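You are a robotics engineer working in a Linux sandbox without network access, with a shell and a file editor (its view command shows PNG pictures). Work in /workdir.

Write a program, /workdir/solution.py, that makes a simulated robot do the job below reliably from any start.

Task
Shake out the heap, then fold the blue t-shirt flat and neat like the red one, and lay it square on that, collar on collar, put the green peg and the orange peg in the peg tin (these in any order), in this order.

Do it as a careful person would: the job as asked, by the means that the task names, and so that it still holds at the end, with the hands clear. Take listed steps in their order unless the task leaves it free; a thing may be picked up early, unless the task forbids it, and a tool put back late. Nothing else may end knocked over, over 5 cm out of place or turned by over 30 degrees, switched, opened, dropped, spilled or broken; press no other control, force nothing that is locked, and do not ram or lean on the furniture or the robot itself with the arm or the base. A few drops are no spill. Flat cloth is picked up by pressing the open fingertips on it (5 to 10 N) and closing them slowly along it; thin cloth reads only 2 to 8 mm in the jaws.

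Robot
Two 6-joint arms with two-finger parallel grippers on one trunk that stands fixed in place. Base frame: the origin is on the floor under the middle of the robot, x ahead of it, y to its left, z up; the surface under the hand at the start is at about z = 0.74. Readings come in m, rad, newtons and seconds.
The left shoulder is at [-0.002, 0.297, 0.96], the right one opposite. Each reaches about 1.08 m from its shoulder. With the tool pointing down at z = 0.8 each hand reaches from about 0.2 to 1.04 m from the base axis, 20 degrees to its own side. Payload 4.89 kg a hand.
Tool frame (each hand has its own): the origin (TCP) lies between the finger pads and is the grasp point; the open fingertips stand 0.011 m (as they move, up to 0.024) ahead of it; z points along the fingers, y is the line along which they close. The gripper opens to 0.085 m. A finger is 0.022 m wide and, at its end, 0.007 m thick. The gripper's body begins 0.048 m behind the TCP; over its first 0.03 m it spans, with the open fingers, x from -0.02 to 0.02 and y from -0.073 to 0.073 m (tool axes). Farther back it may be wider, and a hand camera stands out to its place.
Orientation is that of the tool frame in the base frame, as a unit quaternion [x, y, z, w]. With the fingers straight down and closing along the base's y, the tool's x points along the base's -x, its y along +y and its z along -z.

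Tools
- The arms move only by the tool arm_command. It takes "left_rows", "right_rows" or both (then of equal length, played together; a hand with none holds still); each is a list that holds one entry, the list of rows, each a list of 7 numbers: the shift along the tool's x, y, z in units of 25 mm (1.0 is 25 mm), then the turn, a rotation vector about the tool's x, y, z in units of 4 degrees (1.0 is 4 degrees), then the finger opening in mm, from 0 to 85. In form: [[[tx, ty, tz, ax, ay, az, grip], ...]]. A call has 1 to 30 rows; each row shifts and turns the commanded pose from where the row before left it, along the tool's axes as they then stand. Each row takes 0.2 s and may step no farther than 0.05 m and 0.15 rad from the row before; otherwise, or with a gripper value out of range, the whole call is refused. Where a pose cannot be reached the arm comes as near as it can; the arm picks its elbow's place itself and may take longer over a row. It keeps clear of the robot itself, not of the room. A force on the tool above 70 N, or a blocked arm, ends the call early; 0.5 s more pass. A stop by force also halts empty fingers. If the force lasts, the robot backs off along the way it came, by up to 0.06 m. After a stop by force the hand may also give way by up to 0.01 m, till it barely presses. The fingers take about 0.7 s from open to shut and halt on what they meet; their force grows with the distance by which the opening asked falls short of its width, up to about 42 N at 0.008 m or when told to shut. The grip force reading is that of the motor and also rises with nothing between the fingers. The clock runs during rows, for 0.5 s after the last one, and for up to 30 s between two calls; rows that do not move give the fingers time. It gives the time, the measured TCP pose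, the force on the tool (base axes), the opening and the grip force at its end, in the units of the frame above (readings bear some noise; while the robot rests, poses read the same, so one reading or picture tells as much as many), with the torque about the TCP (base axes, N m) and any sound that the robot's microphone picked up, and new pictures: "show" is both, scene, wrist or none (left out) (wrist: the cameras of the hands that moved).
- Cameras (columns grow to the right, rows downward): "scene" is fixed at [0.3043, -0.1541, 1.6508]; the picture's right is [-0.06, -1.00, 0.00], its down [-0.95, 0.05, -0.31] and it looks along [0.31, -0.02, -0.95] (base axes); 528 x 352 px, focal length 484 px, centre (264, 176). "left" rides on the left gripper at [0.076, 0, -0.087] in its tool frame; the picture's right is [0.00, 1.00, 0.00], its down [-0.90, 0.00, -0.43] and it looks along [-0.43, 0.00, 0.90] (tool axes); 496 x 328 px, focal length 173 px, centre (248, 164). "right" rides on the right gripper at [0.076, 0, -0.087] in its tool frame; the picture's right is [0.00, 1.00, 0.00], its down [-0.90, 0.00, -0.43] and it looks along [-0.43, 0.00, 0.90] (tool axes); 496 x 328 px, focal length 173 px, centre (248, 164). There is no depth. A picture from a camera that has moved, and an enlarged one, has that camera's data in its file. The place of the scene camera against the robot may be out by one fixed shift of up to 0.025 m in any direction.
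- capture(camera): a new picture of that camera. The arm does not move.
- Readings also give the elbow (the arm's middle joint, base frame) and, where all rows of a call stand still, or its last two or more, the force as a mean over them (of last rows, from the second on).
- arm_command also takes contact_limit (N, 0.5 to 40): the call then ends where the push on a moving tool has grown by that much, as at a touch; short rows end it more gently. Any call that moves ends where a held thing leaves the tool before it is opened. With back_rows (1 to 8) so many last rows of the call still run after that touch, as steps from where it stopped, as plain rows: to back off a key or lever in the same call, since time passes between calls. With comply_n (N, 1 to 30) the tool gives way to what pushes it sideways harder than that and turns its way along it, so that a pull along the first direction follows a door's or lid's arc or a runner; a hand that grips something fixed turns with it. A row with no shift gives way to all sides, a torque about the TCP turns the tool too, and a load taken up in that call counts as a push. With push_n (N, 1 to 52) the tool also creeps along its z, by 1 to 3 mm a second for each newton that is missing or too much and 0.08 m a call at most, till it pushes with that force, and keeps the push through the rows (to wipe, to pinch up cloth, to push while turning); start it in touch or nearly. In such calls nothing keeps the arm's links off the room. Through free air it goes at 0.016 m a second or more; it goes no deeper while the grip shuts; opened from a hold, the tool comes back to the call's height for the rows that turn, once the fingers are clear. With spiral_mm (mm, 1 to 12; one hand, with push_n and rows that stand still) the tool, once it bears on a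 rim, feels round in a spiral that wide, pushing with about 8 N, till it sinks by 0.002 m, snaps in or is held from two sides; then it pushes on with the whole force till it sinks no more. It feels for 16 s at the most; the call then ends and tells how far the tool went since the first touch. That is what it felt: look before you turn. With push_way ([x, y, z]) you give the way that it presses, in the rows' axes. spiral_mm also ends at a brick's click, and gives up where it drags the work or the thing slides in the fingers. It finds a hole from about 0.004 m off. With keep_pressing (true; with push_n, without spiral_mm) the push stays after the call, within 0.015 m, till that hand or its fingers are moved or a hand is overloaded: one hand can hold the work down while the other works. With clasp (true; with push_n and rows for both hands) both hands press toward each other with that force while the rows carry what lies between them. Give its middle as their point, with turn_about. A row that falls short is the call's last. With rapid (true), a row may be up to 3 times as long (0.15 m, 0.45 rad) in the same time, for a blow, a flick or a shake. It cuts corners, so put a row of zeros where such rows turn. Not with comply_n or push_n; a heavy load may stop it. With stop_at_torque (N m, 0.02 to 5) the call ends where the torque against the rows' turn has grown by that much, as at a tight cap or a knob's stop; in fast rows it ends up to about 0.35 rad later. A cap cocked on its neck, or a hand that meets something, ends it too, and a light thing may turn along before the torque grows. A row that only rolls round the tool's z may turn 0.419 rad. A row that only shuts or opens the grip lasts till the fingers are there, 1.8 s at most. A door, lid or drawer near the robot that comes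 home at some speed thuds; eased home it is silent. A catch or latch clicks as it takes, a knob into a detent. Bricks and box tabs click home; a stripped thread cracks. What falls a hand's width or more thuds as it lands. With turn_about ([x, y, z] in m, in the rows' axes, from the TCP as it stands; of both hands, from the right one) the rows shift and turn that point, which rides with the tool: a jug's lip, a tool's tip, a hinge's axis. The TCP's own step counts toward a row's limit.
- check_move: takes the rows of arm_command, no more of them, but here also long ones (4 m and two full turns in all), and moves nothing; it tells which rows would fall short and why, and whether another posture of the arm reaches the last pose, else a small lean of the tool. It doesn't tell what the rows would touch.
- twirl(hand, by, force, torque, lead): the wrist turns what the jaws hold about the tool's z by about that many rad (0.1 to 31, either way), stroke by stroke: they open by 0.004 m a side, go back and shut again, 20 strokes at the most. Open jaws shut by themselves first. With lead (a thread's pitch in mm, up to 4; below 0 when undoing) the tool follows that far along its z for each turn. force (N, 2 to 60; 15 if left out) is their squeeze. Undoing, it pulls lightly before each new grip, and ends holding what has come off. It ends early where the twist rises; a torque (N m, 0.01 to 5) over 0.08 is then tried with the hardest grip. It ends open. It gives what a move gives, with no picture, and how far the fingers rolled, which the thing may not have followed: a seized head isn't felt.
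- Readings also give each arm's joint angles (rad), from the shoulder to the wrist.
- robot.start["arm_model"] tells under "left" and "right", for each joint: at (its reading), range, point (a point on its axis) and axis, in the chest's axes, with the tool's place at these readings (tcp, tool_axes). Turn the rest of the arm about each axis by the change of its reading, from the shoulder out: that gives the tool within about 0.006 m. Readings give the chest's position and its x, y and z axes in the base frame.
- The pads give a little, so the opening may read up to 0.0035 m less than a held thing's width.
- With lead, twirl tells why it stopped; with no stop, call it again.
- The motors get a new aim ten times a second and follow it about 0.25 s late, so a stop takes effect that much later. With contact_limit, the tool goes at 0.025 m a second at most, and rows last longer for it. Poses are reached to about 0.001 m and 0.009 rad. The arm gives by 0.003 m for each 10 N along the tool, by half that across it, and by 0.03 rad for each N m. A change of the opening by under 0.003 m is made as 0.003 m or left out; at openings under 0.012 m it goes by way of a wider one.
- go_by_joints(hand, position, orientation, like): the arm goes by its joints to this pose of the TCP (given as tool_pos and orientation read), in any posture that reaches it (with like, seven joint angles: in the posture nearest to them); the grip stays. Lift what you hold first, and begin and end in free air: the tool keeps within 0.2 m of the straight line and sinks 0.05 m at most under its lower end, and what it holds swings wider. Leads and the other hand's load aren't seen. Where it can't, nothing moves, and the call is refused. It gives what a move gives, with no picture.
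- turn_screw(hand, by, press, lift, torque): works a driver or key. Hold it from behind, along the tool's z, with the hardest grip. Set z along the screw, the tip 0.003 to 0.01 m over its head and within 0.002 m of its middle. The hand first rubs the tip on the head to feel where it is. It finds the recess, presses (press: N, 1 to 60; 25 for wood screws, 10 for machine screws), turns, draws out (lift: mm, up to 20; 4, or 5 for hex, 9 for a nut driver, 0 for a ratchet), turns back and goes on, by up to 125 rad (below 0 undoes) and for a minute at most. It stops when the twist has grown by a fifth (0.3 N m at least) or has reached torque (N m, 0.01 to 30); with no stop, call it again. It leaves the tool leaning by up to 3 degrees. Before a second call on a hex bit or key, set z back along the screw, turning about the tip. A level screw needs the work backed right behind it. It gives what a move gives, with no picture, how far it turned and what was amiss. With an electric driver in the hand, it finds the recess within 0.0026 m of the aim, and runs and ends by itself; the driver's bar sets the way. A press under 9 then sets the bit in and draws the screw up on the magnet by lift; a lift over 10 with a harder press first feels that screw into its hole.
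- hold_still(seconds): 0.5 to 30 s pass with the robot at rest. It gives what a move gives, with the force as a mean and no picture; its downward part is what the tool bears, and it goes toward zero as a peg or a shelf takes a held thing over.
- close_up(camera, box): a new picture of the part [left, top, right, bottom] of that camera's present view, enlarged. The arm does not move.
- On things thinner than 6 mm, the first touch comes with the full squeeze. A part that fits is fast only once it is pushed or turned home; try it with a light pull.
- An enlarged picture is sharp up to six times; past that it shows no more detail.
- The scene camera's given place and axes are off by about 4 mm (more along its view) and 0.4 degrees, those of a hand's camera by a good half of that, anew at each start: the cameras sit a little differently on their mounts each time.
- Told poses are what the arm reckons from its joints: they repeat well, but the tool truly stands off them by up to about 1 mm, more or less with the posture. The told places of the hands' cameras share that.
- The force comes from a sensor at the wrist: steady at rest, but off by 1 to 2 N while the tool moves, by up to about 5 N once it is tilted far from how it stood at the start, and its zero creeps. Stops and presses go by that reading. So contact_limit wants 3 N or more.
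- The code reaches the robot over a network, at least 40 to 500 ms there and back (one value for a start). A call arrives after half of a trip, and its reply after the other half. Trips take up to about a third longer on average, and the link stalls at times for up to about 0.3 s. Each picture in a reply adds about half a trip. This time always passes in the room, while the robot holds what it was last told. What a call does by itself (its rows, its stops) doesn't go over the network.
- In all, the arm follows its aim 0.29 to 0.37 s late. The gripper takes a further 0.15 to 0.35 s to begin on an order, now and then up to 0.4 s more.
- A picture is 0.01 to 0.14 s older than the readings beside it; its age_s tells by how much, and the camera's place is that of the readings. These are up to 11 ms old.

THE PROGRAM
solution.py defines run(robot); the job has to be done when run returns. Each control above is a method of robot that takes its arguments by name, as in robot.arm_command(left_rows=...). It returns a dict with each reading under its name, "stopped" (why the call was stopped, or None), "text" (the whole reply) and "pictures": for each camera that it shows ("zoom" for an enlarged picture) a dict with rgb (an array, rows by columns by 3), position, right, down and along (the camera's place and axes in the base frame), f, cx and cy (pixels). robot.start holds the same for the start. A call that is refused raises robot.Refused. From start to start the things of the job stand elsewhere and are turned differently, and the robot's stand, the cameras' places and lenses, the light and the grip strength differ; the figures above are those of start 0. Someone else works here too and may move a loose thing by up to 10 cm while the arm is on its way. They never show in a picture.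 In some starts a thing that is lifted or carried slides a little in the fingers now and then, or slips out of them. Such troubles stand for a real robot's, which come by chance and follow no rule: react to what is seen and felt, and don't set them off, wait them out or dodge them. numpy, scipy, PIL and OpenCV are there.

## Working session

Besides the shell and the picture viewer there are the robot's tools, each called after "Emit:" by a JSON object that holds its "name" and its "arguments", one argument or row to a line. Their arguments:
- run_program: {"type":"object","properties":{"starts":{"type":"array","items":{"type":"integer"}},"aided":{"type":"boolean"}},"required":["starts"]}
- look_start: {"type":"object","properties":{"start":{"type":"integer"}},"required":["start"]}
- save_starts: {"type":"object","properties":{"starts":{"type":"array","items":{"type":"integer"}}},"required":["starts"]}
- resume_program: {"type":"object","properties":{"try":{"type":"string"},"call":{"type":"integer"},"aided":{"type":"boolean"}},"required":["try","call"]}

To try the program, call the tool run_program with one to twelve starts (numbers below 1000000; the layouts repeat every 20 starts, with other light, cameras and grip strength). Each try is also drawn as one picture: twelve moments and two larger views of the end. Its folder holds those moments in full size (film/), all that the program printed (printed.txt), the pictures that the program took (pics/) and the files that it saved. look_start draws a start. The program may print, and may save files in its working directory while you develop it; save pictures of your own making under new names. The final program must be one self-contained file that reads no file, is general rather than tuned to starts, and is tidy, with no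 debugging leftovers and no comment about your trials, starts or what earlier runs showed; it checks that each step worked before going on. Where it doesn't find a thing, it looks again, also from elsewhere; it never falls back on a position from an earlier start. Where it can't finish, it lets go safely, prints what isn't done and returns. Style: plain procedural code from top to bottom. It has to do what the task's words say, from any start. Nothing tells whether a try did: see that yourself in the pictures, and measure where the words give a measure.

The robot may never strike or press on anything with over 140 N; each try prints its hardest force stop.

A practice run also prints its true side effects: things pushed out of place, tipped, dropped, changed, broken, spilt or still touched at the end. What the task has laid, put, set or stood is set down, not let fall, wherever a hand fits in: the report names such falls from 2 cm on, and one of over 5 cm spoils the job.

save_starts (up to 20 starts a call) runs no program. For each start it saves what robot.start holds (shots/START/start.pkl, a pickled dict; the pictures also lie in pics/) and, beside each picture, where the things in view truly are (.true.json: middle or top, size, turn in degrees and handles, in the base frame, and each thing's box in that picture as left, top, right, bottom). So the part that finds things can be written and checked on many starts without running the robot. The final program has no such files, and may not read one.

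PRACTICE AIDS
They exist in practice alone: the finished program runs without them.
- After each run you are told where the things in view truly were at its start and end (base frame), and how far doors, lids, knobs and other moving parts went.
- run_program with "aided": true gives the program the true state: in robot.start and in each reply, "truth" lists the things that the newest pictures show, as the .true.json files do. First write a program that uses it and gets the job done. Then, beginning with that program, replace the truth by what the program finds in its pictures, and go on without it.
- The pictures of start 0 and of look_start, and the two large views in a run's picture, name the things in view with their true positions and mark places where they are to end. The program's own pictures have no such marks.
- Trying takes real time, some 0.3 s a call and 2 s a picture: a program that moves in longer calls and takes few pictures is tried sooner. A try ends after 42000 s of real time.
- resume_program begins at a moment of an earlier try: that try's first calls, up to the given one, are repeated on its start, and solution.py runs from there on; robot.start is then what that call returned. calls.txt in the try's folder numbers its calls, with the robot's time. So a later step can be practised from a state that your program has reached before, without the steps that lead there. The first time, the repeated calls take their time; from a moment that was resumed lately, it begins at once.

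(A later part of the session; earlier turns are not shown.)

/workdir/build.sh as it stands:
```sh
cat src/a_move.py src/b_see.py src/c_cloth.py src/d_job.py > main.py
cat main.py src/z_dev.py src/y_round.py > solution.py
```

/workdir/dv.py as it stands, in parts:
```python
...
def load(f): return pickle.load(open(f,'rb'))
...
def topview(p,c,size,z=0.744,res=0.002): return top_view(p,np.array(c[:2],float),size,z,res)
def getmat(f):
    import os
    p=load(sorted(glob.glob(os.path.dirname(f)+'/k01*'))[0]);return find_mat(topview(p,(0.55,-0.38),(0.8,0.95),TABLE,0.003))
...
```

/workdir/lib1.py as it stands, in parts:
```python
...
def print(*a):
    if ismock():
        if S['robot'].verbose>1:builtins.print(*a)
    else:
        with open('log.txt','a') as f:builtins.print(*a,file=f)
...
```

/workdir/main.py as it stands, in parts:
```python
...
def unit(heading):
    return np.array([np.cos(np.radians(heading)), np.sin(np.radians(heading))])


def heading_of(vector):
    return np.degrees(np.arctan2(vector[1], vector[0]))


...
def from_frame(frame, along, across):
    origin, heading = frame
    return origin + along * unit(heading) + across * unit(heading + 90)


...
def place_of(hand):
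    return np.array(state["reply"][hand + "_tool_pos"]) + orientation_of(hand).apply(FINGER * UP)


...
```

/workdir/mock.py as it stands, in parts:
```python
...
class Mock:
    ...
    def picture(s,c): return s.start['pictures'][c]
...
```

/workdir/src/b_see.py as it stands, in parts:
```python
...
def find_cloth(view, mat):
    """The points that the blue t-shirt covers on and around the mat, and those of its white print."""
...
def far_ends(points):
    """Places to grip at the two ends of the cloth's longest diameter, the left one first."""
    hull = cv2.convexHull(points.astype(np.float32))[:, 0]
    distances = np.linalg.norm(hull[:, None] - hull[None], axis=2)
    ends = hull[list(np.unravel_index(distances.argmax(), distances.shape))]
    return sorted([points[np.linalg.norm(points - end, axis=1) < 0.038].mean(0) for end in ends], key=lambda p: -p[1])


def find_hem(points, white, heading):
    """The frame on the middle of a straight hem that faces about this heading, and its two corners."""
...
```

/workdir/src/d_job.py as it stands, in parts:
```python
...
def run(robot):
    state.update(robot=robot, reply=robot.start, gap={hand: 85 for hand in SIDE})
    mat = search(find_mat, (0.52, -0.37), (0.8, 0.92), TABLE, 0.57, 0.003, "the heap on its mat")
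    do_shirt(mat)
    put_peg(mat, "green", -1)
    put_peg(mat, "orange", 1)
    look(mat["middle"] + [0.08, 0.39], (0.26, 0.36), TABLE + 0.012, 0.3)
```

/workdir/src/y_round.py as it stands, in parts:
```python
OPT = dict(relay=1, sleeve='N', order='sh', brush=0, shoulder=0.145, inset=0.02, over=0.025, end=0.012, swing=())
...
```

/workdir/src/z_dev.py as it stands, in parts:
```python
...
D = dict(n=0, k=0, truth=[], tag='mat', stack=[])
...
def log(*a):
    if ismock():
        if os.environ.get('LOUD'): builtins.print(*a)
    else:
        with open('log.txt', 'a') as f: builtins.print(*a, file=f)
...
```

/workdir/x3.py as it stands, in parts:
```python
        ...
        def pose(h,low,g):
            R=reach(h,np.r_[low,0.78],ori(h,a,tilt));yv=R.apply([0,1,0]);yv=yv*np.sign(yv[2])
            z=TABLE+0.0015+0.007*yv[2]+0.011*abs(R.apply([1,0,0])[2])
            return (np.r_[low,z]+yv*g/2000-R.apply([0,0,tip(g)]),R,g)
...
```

```bash
cd /workdir && cat mock.py dv.py e.py; cat tv.py pv.py
```

```text
"""kinematic stand-in for the robot: checks rows, reach, joint limits, rough clearances"""
import numpy as np,pickle,json,copy
from scipy.spatial.transform import Rotation as Rot
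class Arm:
    def __init__(s,m):
        k=[0,1,3,4,5,6];s.k=k
        s.q0=np.array(m['at'])[k];s.P=np.array(m['point'])[k]+[0,0,0.96];s.A=np.array(m['axis'])[k];s.A/=np.linalg.norm(s.A,axis=1)[:,None]
        s.rng=np.array(m['range'])[k];s.tcp=np.array(m['tcp'])+[0,0,0.96];s.R0=Rot.from_matrix(np.array(m['tool_axes']).T).as_matrix();s.q=s.q0.copy()
    def fk(s,q):
        R=np.eye(3);t=np.zeros(3);Ps=[];As=[]
        for i in range(6):
            Ps.append(R@s.P[i]+t);As.append(R@s.A[i])
            a=s.A[i];th=q[i]-s.q0[i];K=np.array([[0,-a[2],a[1]],[a[2],0,-a[0]],[-a[1],a[0],0]])
            Q=np.eye(3)+np.sin(th)*K+(1-np.cos(th))*K@K
            t=t+R@(s.P[i]-Q@s.P[i]);R=R@Q
        return R@s.tcp+t,R@s.R0,np.array(Ps),np.array(As)
    def ik(s,p,R,q=None,it=40):
        q=(s.q if q is None else q).copy();R=R.as_matrix()
        for _ in range(it):
            t,Q,Ps,As=s.fk(q)
            e=np.r_[p-t,0.3*Rot.from_matrix(R@Q.T).as_rotvec()]
            if np.linalg.norm(e)<1e-5:break
            J=np.r_[np.cross(As,t-Ps).T,0.3*As.T]
            d=J.T@np.linalg.solve(J@J.T+2e-4*np.eye(6),e);d*=min(1,0.3/max(1e-9,abs(d).max()))
            q=np.clip(q+d,s.rng[:,0],s.rng[:,1])
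        return q,np.linalg.norm(e)
def segdist(a,b,c,d):
    t=np.linspace(0,1,12)[:,None];A=a+(b-a)*t;B=c+(d-c)*t
    return np.linalg.norm(A[:,None]-B[None],axis=2).min()
class Mock:
    class Refused(Exception):pass
    def __init__(s,k=0,start=None,verbose=True):
        s.start=start or pickle.load(open(f'/workdir/shots/{k}/start.pkl','rb'))
        s.truth=[o for c in('scene','left','right') for o in json.load(open(f'/workdir/shots/{k}/pics/000_{c}.true.json'))['things'] if 'centre' in o]
        s.start['truth']=s.truth
        s.arm={h:Arm(s.start['arm_model'][h]) for h in('left','right')}
        s.pose={h:(np.array(s.start[h+'_tool_pos']),Rot.from_quat(s.start[h+'_orientation'])) for h in s.arm}
        s.g={h:85. for h in s.arm};s.t=0;s.n=0;s.warn=[];s.verbose=verbose
    def w(s,m):
        if (s.n,m[:14]) not in [(a,b[:14]) for a,b in s.warn]:
            s.warn.append((s.n,m))
            if s.verbose and len(s.warn)<=6:print('   !!! call',s.n,m)
    def reply(s,cams=()):
        r={'stopped':None,'text':'','time_s':s.t,'truth':s.truth,'pictures':{c:s.picture(c) for c in cams}}
        for h in s.arm:
            r[h+'_tool_pos']=list(s.pose[h][0]);r[h+'_orientation']=list(s.pose[h][1].as_quat());r[h+'_ft_force']=[0,0,0];r[h+'_mean force']=[0,0,0];r[h+'_opening']=max(s.g[h],4)/1000;r[h+'_gripper_force']=40
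            r[h+'_joint angles']=list(np.insert(s.arm[h].q,2,0));r[h+'_moment']=[0,0,0]
        return r
    def picture(s,c): return s.start['pictures'][c]
    def links(s,h):
        t,Q,P,A=s.arm[h].fk(s.arm[h].q)
        fl=t-0.142*Q[:,2]
        return [(P[1],P[2],0.06),(P[2],P[3],0.05),(P[3],P[4],0.055),(P[4],P[5],0.055),(P[5],t-0.06*Q[:,2],0.045),(t-0.06*Q[:,2],t+0.01*Q[:,2],0.02),(t+Q@[0.076,0,-0.087],t+Q@[0.076,0,-0.11],0.022),(t+Q@[0,-0.045,-0.06],t+Q@[0,0.045,-0.06],0.022)]
    def check(s):
        L,R=s.links('left'),s.links('right')
        d=min(segdist(a,b,c,e)-r1-r2 for a,b,r1 in L[1:] for c,e,r2 in R[1:])
        if d<0.015:s.w(f'arms near each other {d:.3f}')
        for h in s.arm:
            t,Q,P,A=s.arm[h].fk(s.arm[h].q);w=t-0.265*Q[:,2]
            if np.linalg.norm(w[:2]-P[0][:2])<0.275 and t[2]<1.0:s.w(f'{h} meets own base {t.round(3)}')
        tin=np.array(next(o for o in s.truth if o['name']=='peg tin' and 'centre' in o)['centre']);o=np.round((tin[:2]-[0.655,0.035])/0.05)*0.05
        for h,K in(('left',L),('right',R)):
            for j,(a,b,r) in enumerate(K):
                for p in a+(b-a)*np.linspace(0,1,8)[:,None]:
                    x,y=p[:2]-o;z=p[2]-r
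                    if j!=5 and x>0.3 and z<0.742:s.w(f'{h} link{j} table {z:.3f}')
                    if y+r>0.14 and x>0.3 and z<0.845:s.w(f'{h} link{j} side table {p}')
                    if -0.66-r<y<-0.22+r and z<1.01 and x+r>0.84+max(0,p[2]-0.74)*0.6:s.w(f'{h} link{j} leaflet {p}')
                    if y-r<-0.77 and x>0.5-r and z<0.88:s.w(f'{h} link{j} tray {p}')
                    if x+r>0.72 and -0.19-r<y<0.12+r and z<0.8 and j not in(4,5):s.w(f'{h} link{j} basket {p}')
    def arm_command(s,left_rows=None,right_rows=None,show='none',rapid=False,**kw):
        s.n+=1
        rows={h:r[0] for h,r in(('left',left_rows),('right',right_rows)) if r is not None}
        json.dumps([rows,kw])
        n={len(r) for r in rows.values()};assert len(n)==1;n=n.pop();assert 1<=n<=30,n
        f=3 if rapid else 1
        for i in range(n):
            for h,R in rows.items():
                r=np.array(R[i]);t=r[:3]*0.025;a=np.radians(r[3:6]*4)
                assert np.linalg.norm(t)<=0.05*f+1e-9,(h,i,t)
                assert np.linalg.norm(a)<=0.15*f+1e-9 or (np.linalg.norm(a[:2])<1e-9 and np.linalg.norm(t)<1e-9 and abs(a[2])<=0.419),(h,i,a)
                assert 0<=r[6]<=85
                p,Q=s.pose[h];p=p+Q.apply(t);Q=Q*Rot.from_rotvec(a);s.pose[h]=(p,Q);s.g[h]=r[6]
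                q,e=s.arm[h].ik(p,Q)
                if e>0.02:q=s.arm[h].q
                if e>0.001:s.w(f'{h} short of pose {p.round(3)} by {e:.3f} q={q.round(2)}')
                elif abs(q-s.arm[h].q).max()>0.45*f:s.w(f'{h} fast joint {(q-s.arm[h].q).round(2)} q={q.round(2)}')
                elif abs(np.sin(q[4]))<0.2:s.w(f'{h} wrist singular q={q.round(2)}')
                s.arm[h].q=q
            if i%2==0 or i==n-1:s.check()
        s.t+=0.2*n+0.8
        return s.reply({'both':['scene',*rows],'scene':['scene'],'wrist':list(rows)}.get(show,[]))
    def capture(s,camera): s.n+=1;s.t+=0.3;return s.reply([camera])
    def close_up(s,camera,box):
        s.n+=1;s.t+=0.3;r=s.reply([camera]);r['pictures']={'zoom':r['pictures'][camera]};return r
    def hold_still(s,seconds): s.n+=1;s.t+=seconds+0.3;return s.reply()
if __name__=='__main__':
    import sys,importlib
    for k in map(int,sys.argv[1:]):
        print('=====',k);import solution;importlib.reload(solution);m=Mock(k);solution.run(m);print('time',m.t,'calls',m.n)
import pickle,glob,numpy as np,cv2
np.set_printoptions(precision=3,suppress=True,linewidth=200)
exec(open('src/a_move.py').read()+open('src/b_see.py').read())
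def load(f): return pickle.load(open(f,'rb'))
def T(p,name='blue t-shirt'): return next((o for o in p['truth'] or [] if o['name']==name and 'centre' in o),None)
def topview(p,c,size,z=0.744,res=0.002): return top_view(p,np.array(c[:2],float),size,z,res)
def getmat(f):
    import os
    p=load(sorted(glob.glob(os.path.dirname(f)+'/k01*'))[0]);return find_mat(topview(p,(0.55,-0.38),(0.8,0.95),TABLE,0.003))
def px(V,q): return (int(round((V['xy'][0,0,1]-q[1])/V['cell'])),int(round((V['xy'][0,0,0]-q[0])/V['cell'])))
def draw(V,masks=(),pts=(),text='',gamma=0.7,grid=0):
    im=np.ascontiguousarray(np.clip(255*(V['rgb']/255)**gamma,0,255).astype(np.uint8));im[~V['seen']]=0
    if grid:
        for x in np.arange(0,1,grid):
            for y in np.arange(-1,1,grid):cv2.circle(im,px(V,(x,y)),1 if round(x*100)%10==0 and round(y*100)%10==0 else 0,(255,255,0),-1)
    for m,c in zip(masks,[(0,255,0),(255,0,255),(0,255,255)]):
        if m.dtype!=bool:
            k=np.zeros(V['seen'].shape,bool);ij=np.round((V['xy'][0,0]-m)/V['cell']).astype(int);k[ij[:,0],ij[:,1]]=1;m=k
        cv2.drawContours(im,cv2.findContours(m.astype(np.uint8),cv2.RETR_LIST,cv2.CHAIN_APPROX_NONE)[0],-1,c,1)
    for q in pts:cv2.circle(im,px(V,q),2,(255,0,0),-1)
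    for i,t in enumerate(text.split('\n')):cv2.putText(im,t,(2,11+12*i),0,0.38,(255,255,255),1)
    return im
def rect(im,V,frame,l,w,c=(0,255,0)):
    cv2.polylines(im,[np.array([px(V,from_frame(frame,a*l/2,b*w/2)) for a,b in((1,1),(1,-1),(-1,-1),(-1,1))])],True,c,1)
def sheet(ims,cols,f='v/a.png'):
    H,W=max(i.shape[0] for i in ims),max(i.shape[1] for i in ims)
    ims=[np.pad(i,((0,H-i.shape[0]+2),(0,W-i.shape[1]+2),(0,0))) for i in ims]
    while len(ims)%cols:ims.append(ims[0]*0)
    cv2.imwrite(f,np.vstack([np.hstack(ims[i:i+cols]) for i in range(0,len(ims),cols)])[...,::-1])
exec(open('/workdir/dv.py').read())
for d in sorted(glob.glob('data/009*')):
    M=getmat(d+'/x');s=d[-3:]+' '
    for f in sorted(glob.glob(d+'/k*_lay?.pkl')+glob.glob(d+'/k*_side.pkl')):
        p=load(f);V=topview(p,M['middle'],(0.56,0.62));P,W=find_cloth(V,M);o=T(p)
        hs=[(h,find_hem(P,W,h)) for h in(0,90,180,-90)];hs=[(h,x) for h,x in hs if x]
        F=find_flat_shirt(P,W)
        s+=f"| {f[-8:-4]} hems {[(h,round(x[0][1]),'UP' if front_is_up(x[0],W) else 'dn') for h,x in hs]} "+('' if F is None else f"flat {np.round(to_frame(F,o['neck'][:2])*1000)} {F[1]:.0f} ")
    p=load(glob.glob(d+'/k*_pile.pkl')[0]);r=T(p,'folded red t-shirt');R=find_pile(topview(p,M['middle']+[-0.1,0.41],(0.36,0.4),0.775,0.0015))
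    print(s,'\n      pile',np.round((R['frame'][0]-r['centre'][:2])*1000),round(R['frame'][1]-r['yaw']-90,1),round(R['length'],3),round(R['width'],3))
for f in sorted(glob.glob('data/008*/k*_side.pkl')+glob.glob('data/008*/k*_pegs.pkl')+glob.glob('data/008*/k*_tin.pkl')):
    p=load(f);M=getmat(f);s=f[-17:]
    for n in('green peg','orange peg','peg tin'):
        V=topview(p,M['middle']+[0.07,0.39],(0.3,0.36),0.775 if 'tin' in n else 0.752,0.001)
        b=find_tin(V,M) if 'tin' in n else find_peg(V,n.split()[0],M);o=T(p,n)
        s+=' | '+('None' if b is None else f"{np.round((b['middle']-o['centre'][:2])*1000)} {wrap(b['heading']-o['yaw'],-90,180):.0f} {b['length']:.3f} {b['width']:.3f}")
    print(s)
"""python3 tv.py cols res size_x size_y glob... : top views centred on the shirt's true middle"""
import sys
exec(open('/workdir/dv.py').read())
cols,res,sx,sy=int(sys.argv[1]),*map(float,sys.argv[2:5]);ims=[]
for g in sys.argv[5:]:
    for f in sorted(glob.glob('data/'+g+'.pkl')):
        p=load(f);o=T(p);end='end' in f or 'pressed' in f
        c=T(p,'folded red t-shirt')['centre'] if end else o['centre']
        V=topview(p,c,(sx,sy),0.80 if end else 0.755 if 'half' in f else 0.746,res)
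        im=draw(V,[],o['own_corners']+[o['neck']],f.split('start')[-1][:-4],0.6,0.05)
        if end:
            r=T(p,'folded red t-shirt');u,v=unit(r['yaw']+90),unit(r['yaw']+180)
            cv2.polylines(im,[np.array([px(V,np.array(c[:2])+a*0.1145*u+b*0.0945*v) for a,b in((1,1),(1,-1),(-1,-1),(-1,1))])],True,(0,255,0),1)
        ims.append(im)
sheet(ims,cols)
"""python3 pv.py cols scale file... : raw pictures side by side"""
import sys,pickle,cv2,numpy as np,glob
cols,scale=int(sys.argv[1]),float(sys.argv[2]);ims=[]
for g in sys.argv[3:]:
    for f in sorted(glob.glob(g)):
        im=np.ascontiguousarray(pickle.load(open(f,'rb'))['rgb']);im=cv2.resize(im,(int(496*scale),int(328*scale)),interpolation=cv2.INTER_AREA if scale<1 else cv2.INTER_CUBIC)
        cv2.putText(im,f.split('start')[-1][:-4],(2,12),0,0.4,(255,255,0),1);ims.append(im)
while len(ims)%cols:ims.append(ims[0]*0)
cv2.imwrite('v/a.png',np.vstack([np.hstack(ims[i:i+cols]) for i in range(0,len(ims),cols)])[...,::-1])
```

```bash
cd /workdir && python3 - <<'E'
import re
s=open('mock.py').read()
s=s.replace("""    def picture(s,c): return s.start['pictures'][c]
""","""    def picture(s,c):
        p=dict(s.start['pictures'][c])
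        if c!='scene':
            t,Q=s.pose[c];p.update(position=t+Q.apply([0.076,0,-0.087]),right=Q.apply([0,1,0]),down=Q.apply([-0.9,0,-0.43]),along=Q.apply([-0.43,0,0.9]))
        return p
    def T(s,n): return next(o for o in s.truth if o['name']==n)
    def shirt(s):
        S=s.S;f=s.cloth
        if f['kind']=='heap':
            o=s.T('blue t-shirt');return [np.array(o['own_corners'])[:,:2]*0.8+0.2*np.array(o['centre'][:2]),np.array(o['centre'][:2])+0.07*np.array([[1,0],[0,1],[-1,0],[0,-1]])],[]
        F=f['frame'];P=lambda L:np.array([S.from_frame(F,a,b) for a,b in L])
        if f['kind']=='lay':
            return [P([(0.43,0.152),(0.43,-0.152),(0.15,-0.17),(0.13,0),(0.15,0.17)])],[P([(0.14,0.05),(0.26,0.05),(0.26,-0.05),(0.14,-0.05)])]*f['up']
        if f['kind']=='half':return [P([(0,0.092),(0.22,0.092),(0.22,-0.092),(0,-0.092)])],[]
        L=[]
        for side in(1,-1):
            w=0.092 if (side,'s') in f else 0.152;h=0.092 if (side,'h') in f else 0.152
            K=[(0,0.04*side),(0.02,w*side)]+([] if (side,'s') in f else [(0.107,f.get((side,'tip'),0.19)*side),(0.17,0.152*side)])+[(0.43,h*side)]
            L+=K[::side]
        return [P(L)],[]
    def render(s,V):
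        import cv2
        S=s.S;xy=V['xy'];im=np.zeros(xy.shape[:2]+(3,),np.uint8);im[:]=(150,150,150)
        def poly(P,c):cv2.fillPoly(im,[np.round((xy[0,0]-P)/V['cell']*16)[:,::-1].astype(np.int32)],c,shift=4)
        def box(c,h,l,w,col):poly(np.array([S.from_frame((np.array(c[:2]),h),a*l/2,b*w/2) for a,b in((1,1),(1,-1),(-1,-1),(-1,1))]),col)
        tin=s.T('peg tin');o=np.round((np.array(tin['centre'][:2])-[0.655,0.035])/0.05)*0.05
        box(o+[0.585,-0.425],0,0.5,0.56,(190,140,90))
        r=s.T('folded red t-shirt');box(r['centre'],r['yaw']+90,0.216,0.172,(190,50,55))
        box(tin['centre'],tin['yaw'],0.1,0.06,(200,180,40))
        for n,c in(('green peg',(40,150,60)),('orange peg',(230,110,50))):
            q=s.T(n);box(q['centre'],q['yaw'],0.072,0.016,c)
        B,W=s.shirt()
        for P in B:poly(P,(60,90,190))
        for P in W:poly(P,(220,220,215))
        rgb=im.astype(np.float32);red,green,blue=np.log(rgb+4).transpose(2,0,1)
        V.update(rgb=rgb,warm=red-blue,red=red-green,yellow=green-blue);return V
    def after(s,name,a,k,r):
        S=s.S;c=s.cloth;mid=(S.place_of('left')+S.place_of('right'))[:2]/2
        o=s.T('blue t-shirt');sg=int(np.sign(o['own_corners'][2][1]-o['centre'][1]))
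        if name=='shake_out':
            h=180 if sg>0 and S.OPT['relay'] else 0
            s.cloth=dict(kind='lay',up=int(sg>0 and not S.OPT['relay']),frame=(mid-0.22*S.unit(h),h+s.rng.uniform(-6,6)))
        if name=='hang_by_hem':
            if abs(S.heading_of(S.place_of('left')-S.place_of('right'))-90)>45:s.cloth=dict(kind='lay',up=0,frame=(mid-0.415*S.unit(90),90+s.rng.uniform(-4,4)))
            else:s.cloth=dict(kind='flat',frame=(a[3],s.rng.uniform(-2,2)))
        if name=='hang_by_shoulders':s.cloth=dict(kind='flat',frame=(a[3],0))
        if name=='fold_sleeve':c[a[3],'s']=1
        if name=='fold_hem_corner':c[a[2],'h']=1
        if name=='fold_in_half':s.cloth=dict(kind='half',frame=(S.from_frame(r,-0.11,0),r[1]))
        if name=='stack':
            p=a[1]['frame'];s.cloth=dict(kind='half',frame=(S.from_frame(p,-0.11,0),p[1]))
        if name=='put_peg':s.T(a[1]+' peg').update(centre=list(S.place_of('right')),yaw=s.T('peg tin')['yaw'])
        return r
""")
s=s.replace("s.verbose=verbose","s.verbose=verbose;s.cloth=dict(kind='heap');s.rng=np.random.default_rng(k)")
s=s.replace("m=Mock(k);solution.run(m)","m=Mock(k);m.S=solution;tv=solution.top_view;solution.top_view=lambda *a:m.render(tv(*a));solution.run(m)")
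s=s.replace("print('   !!! call',s.n,m)","print('   !!! call',s.n,'/'.join(s.S.D['stack']),m)")
open('mock.py','w').write(s)
E
sh build.sh; VARIANT=0 python3 mock.py 0 1 2>&1 | tail -30
```

```text
===== 0
   !!! call 7 shake_out/pinch arms near each other 0.014
   !!! call 8 shake_out/pinch arms near each other 0.014
time 229.50000000000023 calls 100
===== 1
   !!! call 7 shake_out/pinch arms near each other 0.002
   !!! call 8 shake_out/pinch arms near each other 0.002
time 218.50000000000023 calls 98
```

```bash
cd /workdir && nproc; VARIANT=0 LOUD=1 python3 mock.py 0 2>&1 | cut -c1-170 | head -150
```

```text
2
===== 0
1 {'relay': 1, 'sleeve': 'V', 'order': 'sh', 'brush': 0, 'shoulder': 0.145, 'inset': 0.02, 'over': 0.025, 'end': 0.012, 'swing': (1, -1, 1, -1, 0, 0, 0, 0)}
1 look t=1.6 l:[0.52 0.13 1.02] F[0 0 0] o=36.0 r:[ 0.576 -0.37   1.187] F[0 0 0] o=85.0  
     find_mat -> {'low': array([ 0.334, -0.706]), 'high': array([ 0.835, -0.145]), 'middle': array([ 0.585, -0.425]), 'warm': np.float32(0.7245631), 'red': np.float32(0.2
3 locate_pile/look t=4.5 l:[0.5  0.45 1.02] F[0 0 0] o=36.0 r:[ 0.53  -0.025  1.012] F[0 0 0] o=85.0  
     find_pile -> {'frame': (array([ 0.456, -0.006]), np.float64(1.036855660431169)), 'length': np.float64(0.21759323276011455), 'width': np.float64(0.17268890188343589),
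5 look t=7.6 l:[0.585 0.075 1.02 ] F[0 0 0] o=36.0 r:[ 0.64  -0.425  1.132] F[0 0 0] o=85.0  
     find_flat_shirt -> None
   !!! call 7 shake_out/pinch arms near each other 0.014
7 shake_out/pinch t=12.1 l:[ 0.576 -0.384  0.749] F[0 0 0] o=40.0 r:[ 0.579 -0.479  0.749] F[0 0 0] o=40.0  
   !!! call 8 shake_out/pinch arms near each other 0.014
8 shake_out/pinch t=14.9 l:[ 0.576 -0.384  0.749] F[0 0 0] o=4.0 r:[ 0.579 -0.479  0.749] F[0 0 0] o=4.0  
9 shake_out t=17.7 l:[ 0.635 -0.27   1.11 ] F[0 0 0] o=4.0 r:[ 0.635 -0.54   1.11 ] F[0 0 0] o=4.0  
10 shake_out t=18.9 l:[ 0.635 -0.213  1.11 ] F[0 0 0] o=4.0 r:[ 0.635 -0.598  1.11 ] F[0 0 0] o=4.0  
11 shake_out/shake t=22.9 l:[ 0.635 -0.213  1.11 ] F[0 0 0] o=4.0 r:[ 0.635 -0.598  1.11 ] F[0 0 0] o=4.0  
12 shake_out t=26.7 l:[ 0.465 -0.213  0.763] F[0 0 0] o=4.0 r:[ 0.465 -0.598  0.763] F[0 0 0] o=4.0  
13 shake_out t=29.3 l:[ 0.424 -0.213  1.1  ] F[0 0 0] o=4.0 r:[ 0.424 -0.598  1.1  ] F[0 0 0] o=4.0  
14 shake_out t=32.7 l:[ 0.705 -0.213  0.763] F[0 0 0] o=4.0 r:[ 0.705 -0.598  0.763] F[0 0 0] o=4.0  
15 shake_out/release t=35.1 l:[ 0.705 -0.193  0.843] F[0 0 0] o=30.0 r:[ 0.705 -0.618  0.843] F[0 0 0] o=30.0  
16 look t=38.9 l:[0.585 0.075 1.02 ] F[0 0 0] o=36.0 r:[ 0.64  -0.425  1.132] F[0 0 0] o=85.0  
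     find_flat_shirt -> None
     front_is_up -> False
18 hang_by_hem/pinch t=43.6 l:[ 0.753 -0.26   0.749] F[0 0 0] o=36.0 r:[ 0.762 -0.558  0.747] F[0 0 0] o=36.0  
19 hang_by_hem/pinch t=46.4 l:[ 0.753 -0.26   0.749] F[0 0 0] o=4.0 r:[ 0.762 -0.558  0.747] F[0 0 0] o=4.0  
20 hang_by_hem t=50.2 l:[ 0.374 -0.232  1.22 ] F[0 0 0] o=4.0 r:[ 0.374 -0.529  1.22 ] F[0 0 0] o=4.0  
21 hang_by_hem/shake t=54.2 l:[ 0.374 -0.232  1.22 ] F[0 0 0] o=4.0 r:[ 0.374 -0.529  1.22 ] F[0 0 0] o=4.0  
22 hang_by_hem t=58.4 l:[ 0.736 -0.232  0.752] F[0 0 0] o=4.0 r:[ 0.736 -0.529  0.752] F[0 0 0] o=4.0  
23 hang_by_hem/release t=60.8 l:[ 0.746 -0.232  0.832] F[0 0 0] o=30.0 r:[ 0.746 -0.529  0.832] F[0 0 0] o=30.0  
24 look t=64.2 l:[0.585 0.075 1.02 ] F[0 0 0] o=36.0 r:[ 0.64  -0.425  1.132] F[0 0 0] o=85.0  
     find_flat_shirt -> (array([ 0.333, -0.382]), np.float64(-0.6559780815931155))
     sleeve_tip -> [0.108 0.192]
     sleeve_tip -> [0.106 0.188]
     sleeve_tip -> [0.108 0.192]
26 fold_in/pinch t=67.9 r:[ 0.449 -0.234  0.745] F[0 0 0] o=36.0  
27 fold_in/pinch t=70.7 r:[ 0.449 -0.234  0.745] F[0 0 0] o=4.0  
28 fold_in/turn_over t=72.9 r:[ 0.442 -0.289  0.752] F[0 0 0] o=4.0  
29 fold_in/release t=75.3 r:[ 0.441 -0.319  0.822] F[0 0 0] o=30.0  
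30 fold_sleeve/look t=77.9 l:[0.585 0.075 1.02 ] F[0 0 0] o=36.0 r:[ 0.64  -0.425  1.132] F[0 0 0] o=85.0  
     sleeve_tip -> [0.108 0.192]
32 fold_in/pinch t=81.6 r:[ 0.442 -0.208  0.745] F[0 0 0] o=36.0  
33 fold_in/pinch t=84.4 r:[ 0.442 -0.208  0.745] F[0 0 0] o=4.0  
34 fold_in/turn_over t=86.6 r:[ 0.435 -0.394  0.754] F[0 0 0] o=4.0  
35 fold_in/release t=89.0 r:[ 0.435 -0.424  0.824] F[0 0 0] o=30.0  
36 look t=91.6 l:[0.585 0.075 1.02 ] F[0 0 0] o=36.0 r:[ 0.64  -0.425  1.132] F[0 0 0] o=85.0  
38 fold_in/pinch t=95.1 r:[ 0.742 -0.25   0.745] F[0 0 0] o=36.0  
39 fold_in/pinch t=97.9 r:[ 0.742 -0.25   0.745] F[0 0 0] o=4.0  
40 fold_in/turn_over t=100.1 r:[ 0.739 -0.345  0.754] F[0 0 0] o=4.0  
41 fold_in/release t=102.5 r:[ 0.738 -0.375  0.824] F[0 0 0] o=30.0  
42 look t=104.9 l:[0.585 0.075 1.02 ] F[0 0 0] o=36.0 r:[ 0.64  -0.425  1.132] F[0 0 0] o=85.0  
     sleeve_tip -> [0.106 0.188]
44 fold_in/pinch t=108.4 r:[ 0.446 -0.534  0.745] F[0 0 0] o=36.0  
45 fold_in/pinch t=111.2 r:[ 0.446 -0.534  0.745] F[0 0 0] o=4.0  
46 fold_in/turn_over t=113.4 r:[ 0.439 -0.479  0.752] F[0 0 0] o=4.0  
47 fold_in/release t=115.8 r:[ 0.44  -0.449  0.822] F[0 0 0] o=30.0  
48 fold_sleeve/look t=118.4 l:[0.585 0.075 1.02 ] F[0 0 0] o=36.0 r:[ 0.64  -0.425  1.132] F[0 0 0] o=85.0  
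     sleeve_tip -> [0.106 0.188]
50 fold_in/pinch t=121.9 r:[ 0.436 -0.554  0.745] F[0 0 0] o=36.0  
51 fold_in/pinch t=124.7 r:[ 0.436 -0.554  0.745] F[0 0 0] o=4.0  
52 fold_in/turn_over t=126.9 r:[ 0.434 -0.371  0.76 ] F[0 0 0] o=4.0  
53 fold_in/release t=129.3 r:[ 0.434 -0.341  0.83 ] F[0 0 0] o=30.0  
54 look t=131.9 l:[0.585 0.075 1.02 ] F[0 0 0] o=36.0 r:[ 0.64  -0.425  1.132] F[0 0 0] o=85.0  
56 fold_in/pinch t=135.2 r:[ 0.737 -0.524  0.745] F[0 0 0] o=36.0  
57 fold_in/pinch t=138.0 r:[ 0.737 -0.524  0.745] F[0 0 0] o=4.0  
58 fold_in/turn_over t=140.2 r:[ 0.738 -0.426  0.754] F[0 0 0] o=4.0  
59 fold_in/release t=142.6 r:[ 0.738 -0.396  0.824] F[0 0 0] o=30.0  
60 look t=145.0 l:[0.585 0.075 1.02 ] F[0 0 0] o=36.0 r:[ 0.64  -0.425  1.132] F[0 0 0] o=85.0  
62 fold_in_half/pinch t=149.3 l:[ 0.364 -0.31   0.753] F[0 0 0] o=36.0 r:[ 0.362 -0.453  0.75 ] F[0 0 0] o=36.0  
63 fold_in_half/pinch t=152.1 l:[ 0.364 -0.31   0.753] F[0 0 0] o=4.0 r:[ 0.362 -0.453  0.75 ] F[0 0 0] o=4.0  
64 fold_in_half t=153.9 l:[ 0.292 -0.309  0.793] F[0 0 0] o=4.0 r:[ 0.29  -0.452  0.79 ] F[0 0 0] o=4.0  
65 fold_in_half/turn_over t=157.7 l:[ 0.706 -0.314  0.76 ] F[0 0 0] o=4.0 r:[ 0.704 -0.458  0.76 ] F[0 0 0] o=4.0  
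66 fold_in_half/release t=160.1 l:[ 0.721 -0.314  0.83 ] F[0 0 0] o=30.0 r:[ 0.719 -0.458  0.83 ] F[0 0 0] o=30.0  
67 locate_pile/look t=164.7 l:[0.5  0.45 1.02] F[0 0 0] o=36.0 r:[ 0.512 -0.006  1.012] F[0 0 0] o=85.0  
     find_pile -> {'frame': (array([ 0.456, -0.006]), np.float64(1.0368556446768138)), 'length': np.float64(0.21759323273644654), 'width': np.float64(0.17268890188099517)
69 look t=167.8 l:[0.595 0.115 1.02 ] F[0 0 0] o=36.0 r:[ 0.651 -0.385  1.055] F[0 0 0] o=85.0  
     measure_bundle -> {'frame': (array([ 0.485, -0.384]), np.float64(-0.7366653981511824)), 'width': np.float64(0.18310804066827935), 'length': np.float64(0.220142115711
71 stack/scoop t=172.7 l:[ 0.504 -0.33   0.755] F[0 0 0] o=60.0 r:[ 0.502 -0.439  0.752] F[0 0 0] o=60.0  
72 stack/scoop t=175.9 l:[ 0.51  -0.328  0.754] F[0 0 0] o=4.0 r:[ 0.508 -0.44   0.752] F[0 0 0] o=4.0  
     room_at -> ({'left': 22, 'right': 8}, 22)
73 stack t=178.3 l:[ 0.636 -0.329  1.022] F[0 0 0] o=4.0 r:[ 0.635 -0.442  1.022] F[0 0 0] o=4.0  
74 stack t=183.5 l:[0.358 0.048 0.796] F[0 0 0] o=4.0 r:[ 0.36  -0.064  0.796] F[0 0 0] o=4.0  
75 stack t=186.1 l:[0.334 0.048 0.876] F[0 0 0] o=50.0 r:[ 0.336 -0.064  0.876] F[0 0 0] o=50.0  
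76  t=187.5 l:[0.384 0.078 0.956] F[0 0 0] o=50.0 r:[ 0.386 -0.094  0.956] F[0 0 0] o=50.0  
77 look t=191.5 l:[0.5  0.45 1.02] F[0 0 0] o=36.0 r:[ 0.512 -0.006  1.095] F[0 0 0] o=85.0  
79 put_peg/look t=193.8 l:[0.664 0.45  1.02 ] F[0 0 0] o=36.0 r:[ 0.72  -0.035  0.932] F[0 0 0] o=85.0  
     find_tin -> {'middle': array([0.655, 0.035]), 'length': np.float64(0.1), 'width': np.float64(0.05999999999999994), 'heading': np.float64(-90.0)}
81 put_peg/look t=195.1 l:[0.664 0.45  1.02 ] F[0 0 0] o=36.0 r:[ 0.72  -0.035  0.929] F[0 0 0] o=85.0  
     find_peg -> {'middle': array([ 0.656, -0.099]), 'length': np.float64(0.07301996780238583), 'width': np.float64(0.01698526224263679), 'heading': np.float64(-2.3674755
83 put_peg t=197.4 r:[ 0.656 -0.099  0.747] F[0 0 0] o=34.0  
84 put_peg t=199.4 r:[ 0.656 -0.099  0.747] F[0 0 0] o=13.0  
85 put_peg t=203.8 r:[0.664 0.035 0.79 ] F[0 0 0] o=13.0  
86 put_peg t=204.8 r:[0.664 0.035 0.754] F[0 0 0] o=13.0  
87 put_peg t=206.6 r:[0.664 0.034 0.754] F[0 0 0] o=22.0  
88 put_peg t=208.0 r:[0.664 0.035 0.825] F[0 0 0] o=22.0  
89 put_peg/look t=211.8 l:[0.664 0.45  1.02 ] F[0 0 0] o=36.0 r:[ 0.72  -0.035  0.932] F[0 0 0] o=85.0  
     find_tin -> {'middle': array([0.655, 0.035]), 'length': np.float64(0.1), 'width': np.float64(0.05999999999999994), 'heading': np.float64(-90.0)}
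91 put_peg/look t=213.1 l:[0.664 0.45  1.02 ] F[0 0 0] o=36.0 r:[ 0.72  -0.035  0.929] F[0 0 0] o=85.0  
     find_peg -> {'middle': array([ 0.691, -0.059]), 'length': np.float64(0.0732376762132121), 'width': np.float64(0.016992501898986555), 'heading': np.float64(5.67616739
93 put_peg t=215.4 r:[ 0.691 -0.059  0.747] F[0 0 0] o=34.0  
94 put_peg t=217.4 r:[ 0.691 -0.059  0.747] F[0 0 0] o=13.0  
95 put_peg t=221.2 r:[0.645 0.035 0.79 ] F[0 0 0] o=13.0  
96 put_peg t=222.2 r:[0.645 0.035 0.754] F[0 0 0] o=13.0  
97 put_peg t=224.0 r:[0.645 0.034 0.754] F[0 0 0] o=22.0  
98 put_peg t=225.4 r:[0.645 0.035 0.825] F[0 0 0] o=22.0  
99 look t=229.2 l:[0.664 0.45  1.02 ] F[0 0 0] o=36.0 r:[ 0.72  -0.035  0.929] F[0 0 0] o=85.0  
time 229.50000000000023 calls 100
```

```bash
cd /workdir && cat > t.py <<'E'
exec(open('/workdir/dv.py').read())
for d in sorted(glob.glob('data/009*')):
    M=getmat(d+'/x');s=d[-3:]+f" mat {M['middle']} "
    f=sorted(glob.glob(d+'/k*'))
    p=load(f[0]);V=topview(p,M['middle'],(0.56,0.62));P,W=find_cloth(V,M);e=far_ends(P);s+=f"ends {e[0]-M['middle']} {e[1]-M['middle']}"
    p=load(glob.glob(d+'/k*_lay1.pkl')[0]);V=topview(p,M['middle'],(0.56,0.62));P,W=find_cloth(V,M);h=find_hem(P,W,0)
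    print(s,'hem',h[0][0]-M['middle'],round(h[0][1]),'top',round(P[:,0].min()-M['middle'][0],3))
E
python3 t.py; head -12 data/009_start246/log.txt | cut -c1-200
```

```text
240 mat [ 0.588 -0.426] ends [-0.067  0.083] [ 0.043 -0.084] hem [0.148 0.001] 1 top -0.162
245 mat [ 0.538 -0.372] ends [-0.067  0.079] [ 0.04  -0.084] hem [0.148 0.003] -1 top -0.156
246 mat [ 0.542 -0.325] ends [-0.059  0.087] [ 0.049 -0.079] hem [0.133 0.036] 2 top -0.148
247 mat [ 0.536 -0.377] ends [-0.055  0.085] [ 0.052 -0.078] hem [0.122 0.021] -4 top -0.148
249 mat [ 0.538 -0.422] ends [-0.06   0.084] [ 0.049 -0.08 ] hem [0.12  0.034] 2 top -0.16
252 mat [ 0.594 -0.379] ends [-0.06   0.087] [ 0.05  -0.078] hem [0.128 0.027] -3 top -0.142
253 mat [ 0.489 -0.419] ends [-0.058  0.083] [ 0.049 -0.079] hem [0.119 0.024] -3 top -0.142
255 mat [ 0.487 -0.374] ends [-0.059  0.085] [ 0.049 -0.079] hem [0.126 0.03 ] -2 top -0.144
256 mat [ 0.49  -0.374] ends [-0.06   0.087] [ 0.049 -0.081] hem [0.133 0.029] -3 top -0.154
257 mat [ 0.592 -0.461] ends [-0.068  0.068] [ 0.038 -0.097] hem [0.143 0.011] 4 top -0.146
258 mat [ 0.591 -0.376] ends [-0.057  0.085] [ 0.05  -0.078] hem [0.128 0.026] 1 top -0.152
259 mat [ 0.536 -0.426] ends [-0.067  0.082] [ 0.039 -0.085] hem [0.137 0.028] 5 top -0.168
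-1 ('O', 'S1', 'h', 'h', 0.085, 1, 'x', 'C2')
1 look t=1.9 r:[ 0.559 -0.37   1.211] F[0 0 0] o=85.1 l:[0.5   0.35  1.099] F[0 0 0] o=85.1  
{'lo': array([ 0.295, -0.602]), 'hi': array([ 0.79 , -0.047]), 'mid': array([ 0.542, -0.325]), 'warm': np.float32(0.6573472), 'heap': array([ 0.553, -0.348])}
3 look t=7.1 r:[0.502 0.085 1.033] F[0 0 0] o=85.1 l:[0.5   0.45  1.101] F[0 0 0] o=85.1  
5 look t=12.1 r:[ 0.613 -0.347  1.04 ] F[0 0 1] o=85.1 l:[0.491 0.076 1.001] F[ 0  0 -1] o=40.5  
7 approach t=18.9 l:[ 0.498 -0.233  0.771] F[2 0 0] o=40.5 r:[ 0.592 -0.406  0.771] F[0 0 0] o=39.6  
8 pinch t=28.0 l:[ 0.498 -0.235  0.768] F[1 0 8] o=7.1 r:[ 0.592 -0.406  0.768] F[-1  2  7] o=6.4  
9 lift t=31.7 l:[ 0.593 -0.104  1.126] F[ 2 -2 -4] o=6.9 r:[ 0.593 -0.502  1.128] F[0 1 0] o=5.5  
10 shake t=33.7 l:[ 0.593 -0.105  1.126] F[ 2 -2 -3] o=6.9 r:[ 0.593 -0.502  1.129] F[0 1 0] o=5.5  
11 lay1 t=37.8 l:[ 0.423 -0.1    0.785] F[ 1 -2 -2] o=6.9 r:[ 0.422 -0.508  0.785] F[0 1 1] o=5.5  
12 release t=41.1 l:[ 0.423 -0.08   0.865] F[ 0  0 -2] o=29.9 r:[ 0.423 -0.529  0.865] F[0 0 1] o=30.4  
13 look t=47.8 r:[ 0.602 -0.325  1.151] F[0 0 0] o=85.1 l:[0.542 0.175 0.97 ] F[ 3 -3 -6] o=36.1  
```

```bash
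cd /workdir && python3 - <<'E'
s=open('mock.py').read()
old=s[s.index("            o=s.T('blue t-shirt');return [np.array(o['own_corners'])"):s.index("        F=f['frame']")]
s=s.replace(old,"            m=np.round((np.array(s.T('peg tin')['centre'][:2])-[0.655,0.035])/0.05)*0.05+[0.585,-0.425];return [m+np.array([[-0.08,0.085],[-0.05,0.11],[0.07,0.05],[0.068,-0.085],[0.04,-0.105],[-0.08,-0.04]])],[]\n")
s=s.replace("frame=(mid-0.22*S.unit(h),h+s.rng.uniform(-6,6))","frame=(mid-0.175*S.unit(h),h+s.rng.uniform(-5,5))")
open('mock.py','w').write(s)
E
cat > mall.sh <<'E'
# mall.sh "layouts" "variants"
for v in $2; do (for k in $1; do echo "-- v$v $(VARIANT=$v python3 mock.py $k 2>&1 | cut -c1-170 | tail -8)"; done) > /tmp/m$v.txt & [ $(jobs -r | wc -l) -ge 2 ] && wait -n; done; wait
for v in $2; do cat /tmp/m$v.txt; done
E
time bash mall.sh "0 11 17 3" "0 3"
```

```text
-- v0 ===== 0
time 228.9000000000002 calls 100
-- v0 ===== 11
time 227.90000000000023 calls 100
-- v0 ===== 17
time 228.1000000000002 calls 100
-- v0 ===== 3
time 227.30000000000027 calls 100
-- v3 ===== 0
time 209.6000000000002 calls 92
-- v3 ===== 11
time 210.4000000000002 calls 92
-- v3 ===== 17
time 209.0000000000002 calls 92
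-- v3 ===== 3
time 209.60000000000022 calls 92
real	0m36.470s
user	0m36.290s
sys	0m1.370s
```

```bash
cd /workdir && VARIANT=0 LOUD=1 python3 mock.py 11 2>&1 | cut -c1-150 | sed -n '8,48p'
```

```text
     find_flat_shirt -> None
7 shake_out/pinch t=12.5 l:[ 0.439 -0.236  0.749] F[0 0 0] o=40.0 r:[ 0.524 -0.41   0.749] F[0 0 0] o=40.0  
8 shake_out/pinch t=15.3 l:[ 0.439 -0.236  0.749] F[0 0 0] o=4.0 r:[ 0.524 -0.41   0.749] F[0 0 0] o=4.0  
9 shake_out t=18.1 l:[ 0.535 -0.17   1.11 ] F[0 0 0] o=4.0 r:[ 0.535 -0.44   1.11 ] F[0 0 0] o=4.0  
10 shake_out t=19.3 l:[ 0.535 -0.112  1.11 ] F[0 0 0] o=4.0 r:[ 0.535 -0.497  1.11 ] F[0 0 0] o=4.0  
11 shake_out/shake t=23.3 l:[ 0.535 -0.112  1.11 ] F[0 0 0] o=4.0 r:[ 0.535 -0.497  1.11 ] F[0 0 0] o=4.0  
12 shake_out t=27.1 l:[ 0.365 -0.112  0.763] F[0 0 0] o=4.0 r:[ 0.365 -0.497  0.763] F[0 0 0] o=4.0  
13 shake_out t=29.7 l:[ 0.326 -0.112  1.1  ] F[0 0 0] o=4.0 r:[ 0.326 -0.497  1.1  ] F[0 0 0] o=4.0  
14 shake_out t=33.1 l:[ 0.605 -0.112  0.763] F[0 0 0] o=4.0 r:[ 0.605 -0.497  0.763] F[0 0 0] o=4.0  
15 shake_out/release t=35.5 l:[ 0.605 -0.092  0.843] F[0 0 0] o=30.0 r:[ 0.605 -0.517  0.843] F[0 0 0] o=30.0  
16 look t=39.3 l:[0.5   0.175 1.02 ] F[0 0 0] o=36.0 r:[ 0.541 -0.325  1.132] F[0 0 0] o=85.0  
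     find_flat_shirt -> None
     front_is_up -> False
18 hang_by_hem/pinch t=43.6 l:[ 0.624 -0.146  0.748] F[0 0 0] o=36.0 r:[ 0.603 -0.444  0.747] F[0 0 0] o=36.0  
19 hang_by_hem/pinch t=46.4 l:[ 0.624 -0.146  0.748] F[0 0 0] o=4.0 r:[ 0.603 -0.444  0.747] F[0 0 0] o=4.0  
20 hang_by_hem t=50.0 l:[ 0.346 -0.131  1.22 ] F[0 0 0] o=4.0 r:[ 0.346 -0.429  1.22 ] F[0 0 0] o=4.0  
21 hang_by_hem/shake t=54.0 l:[ 0.346 -0.131  1.22 ] F[0 0 0] o=4.0 r:[ 0.346 -0.429  1.22 ] F[0 0 0] o=4.0  
22 hang_by_hem t=58.2 l:[ 0.708 -0.131  0.752] F[0 0 0] o=4.0 r:[ 0.708 -0.429  0.752] F[0 0 0] o=4.0  
23 hang_by_hem/release t=60.6 l:[ 0.718 -0.131  0.832] F[0 0 0] o=30.0 r:[ 0.718 -0.429  0.832] F[0 0 0] o=30.0  
24 look t=64.4 l:[0.5   0.175 1.02 ] F[0 0 0] o=36.0 r:[ 0.541 -0.325  1.132] F[0 0 0] o=85.0  
     find_flat_shirt -> (array([ 0.305, -0.281]), np.float64(0.005798556594572558))
     sleeve_tip -> [0.106 0.19 ]
     sleeve_tip -> [0.106 0.19 ]
     sleeve_tip -> [0.106 0.19 ]
26 fold_in/pinch t=67.9 r:[ 0.42  -0.131  0.745] F[0 0 0] o=36.0  
27 fold_in/pinch t=70.7 r:[ 0.42  -0.131  0.745] F[0 0 0] o=4.0  
28 fold_in/turn_over t=72.9 r:[ 0.413 -0.186  0.752] F[0 0 0] o=4.0  
29 fold_in/release t=75.3 r:[ 0.413 -0.216  0.822] F[0 0 0] o=30.0  
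30 fold_sleeve/look t=77.7 l:[0.5   0.175 1.02 ] F[0 0 0] o=36.0 r:[ 0.541 -0.325  1.132] F[0 0 0] o=85.0  
     sleeve_tip -> [0.106 0.19 ]
32 fold_in/pinch t=81.4 r:[ 0.411 -0.108  0.745] F[0 0 0] o=36.0  
33 fold_in/pinch t=84.2 r:[ 0.411 -0.108  0.745] F[0 0 0] o=4.0  
34 fold_in/turn_over t=86.4 r:[ 0.407 -0.291  0.754] F[0 0 0] o=4.0  
35 fold_in/release t=88.8 r:[ 0.407 -0.321  0.824] F[0 0 0] o=30.0  
36 look t=91.2 l:[0.5   0.175 1.02 ] F[0 0 0] o=36.0 r:[ 0.541 -0.325  1.132] F[0 0 0] o=85.0  
38 fold_in/pinch t=94.7 r:[ 0.712 -0.144  0.745] F[0 0 0] o=36.0  
39 fold_in/pinch t=97.5 r:[ 0.712 -0.144  0.745] F[0 0 0] o=4.0  
40 fold_in/turn_over t=99.7 r:[ 0.71  -0.239  0.754] F[0 0 0] o=4.0  
41 fold_in/release t=102.1 r:[ 0.71  -0.269  0.824] F[0 0 0] o=30.0  
42 look t=104.5 l:[0.5   0.175 1.02 ] F[0 0 0] o=36.0 r:[ 0.541 -0.325  1.132] F[0 0 0] o=85.0  
     sleeve_tip -> [0.106 0.19 ]
```

```bash
cd /workdir && sed -i 's/(0.15,-0.17),(0.13,0),(0.15,0.17)/(0.25,-0.155),(0.17,-0.21),(0.14,-0.19),(0.16,0),(0.14,0.19),(0.17,0.21),(0.25,0.155)/' mock.py && time bash mall.sh "0 11 17 3" "0 3"; VARIANT=0 LOUD=1 python3 mock.py 11 2>&1 | cut -c1-150 | sed -n '18,48p'
```

```text
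-- v0 ===== 0
time 246.20000000000022 calls 106
-- v0 ===== 11
time 245.40000000000023 calls 106
-- v0 ===== 17
time 246.0000000000002 calls 106
-- v0 ===== 3
time 244.60000000000025 calls 106
-- v3 ===== 0
time 209.6000000000002 calls 92
-- v3 ===== 11
time 210.4000000000002 calls 92
-- v3 ===== 17
time 209.0000000000002 calls 92
-- v3 ===== 3
time 209.60000000000022 calls 92
16 look t=39.3 l:[0.5   0.175 1.02 ] F[0 0 0] o=36.0 r:[ 0.541 -0.325  1.132] F[0 0 0] o=85.0  
     find_flat_shirt -> None
     front_is_up -> False
18 hang_by_hem/pinch t=43.6 l:[ 0.378 -0.146  0.748] F[0 0 0] o=36.0 r:[ 0.359 -0.408  0.747] F[0 0 0] o=36.0  
19 hang_by_hem/pinch t=46.4 l:[ 0.378 -0.146  0.748] F[0 0 0] o=4.0 r:[ 0.359 -0.408  0.747] F[0 0 0] o=4.0  
20 hang_by_hem t=51.8 l:[ 0.617 -0.13   0.752] F[0 0 0] o=4.0 r:[ 0.354 -0.13   0.752] F[0 0 0] o=4.0  
21 hang_by_hem/release t=54.2 l:[ 0.617 -0.12   0.832] F[0 0 0] o=30.0 r:[ 0.354 -0.12   0.832] F[0 0 0] o=30.0  
22 look t=57.0 l:[0.5   0.175 1.02 ] F[0 0 0] o=36.0 r:[ 0.541 -0.325  1.132] F[0 0 0] o=85.0  
     find_flat_shirt -> None
     front_is_up -> False
24 hang_by_hem/pinch t=60.5 l:[ 0.356 -0.121  0.748] F[0 0 0] o=36.0 r:[ 0.617 -0.123  0.747] F[0 0 0] o=36.0  
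25 hang_by_hem/pinch t=63.3 l:[ 0.356 -0.121  0.748] F[0 0 0] o=4.0 r:[ 0.617 -0.123  0.747] F[0 0 0] o=4.0  
26 hang_by_hem t=67.3 l:[ 0.346 -0.149  1.22 ] F[0 0 0] o=4.0 r:[ 0.346 -0.411  1.22 ] F[0 0 0] o=4.0  
27 hang_by_hem/shake t=71.3 l:[ 0.346 -0.149  1.22 ] F[0 0 0] o=4.0 r:[ 0.346 -0.411  1.22 ] F[0 0 0] o=4.0  
28 hang_by_hem t=75.5 l:[ 0.708 -0.149  0.752] F[0 0 0] o=4.0 r:[ 0.708 -0.411  0.752] F[0 0 0] o=4.0  
29 hang_by_hem/release t=77.9 l:[ 0.718 -0.149  0.832] F[0 0 0] o=30.0 r:[ 0.718 -0.411  0.832] F[0 0 0] o=30.0  
30 look t=81.7 l:[0.5   0.175 1.02 ] F[0 0 0] o=36.0 r:[ 0.541 -0.325  1.132] F[0 0 0] o=85.0  
     find_flat_shirt -> (array([ 0.305, -0.282]), np.float64(0.7600421010850135))
     sleeve_tip -> [0.107 0.192]
     sleeve_tip -> [0.104 0.188]
     sleeve_tip -> [0.107 0.192]
32 fold_in/pinch t=85.2 r:[ 0.418 -0.131  0.745] F[0 0 0] o=36.0  
33 fold_in/pinch t=88.0 r:[ 0.418 -0.131  0.745] F[0 0 0] o=4.0  
34 fold_in/turn_over t=90.2 r:[ 0.412 -0.186  0.752] F[0 0 0] o=4.0  
35 fold_in/release t=92.6 r:[ 0.412 -0.216  0.822] F[0 0 0] o=30.0  
36 fold_sleeve/look t=95.0 l:[0.5   0.175 1.02 ] F[0 0 0] o=36.0 r:[ 0.541 -0.325  1.132] F[0 0 0] o=85.0  
     sleeve_tip -> [0.107 0.192]
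38 fold_in/pinch t=98.7 r:[ 0.409 -0.106  0.745] F[0 0 0] o=36.0  
39 fold_in/pinch t=101.5 r:[ 0.409 -0.106  0.745] F[0 0 0] o=4.0  
40 fold_in/turn_over t=103.7 r:[ 0.407 -0.291  0.754] F[0 0 0] o=4.0  
41 fold_in/release t=106.1 r:[ 0.407 -0.321  0.824] F[0 0 0] o=30.0  
real	0m36.862s
user	0m36.834s
sys	0m1.356s
```

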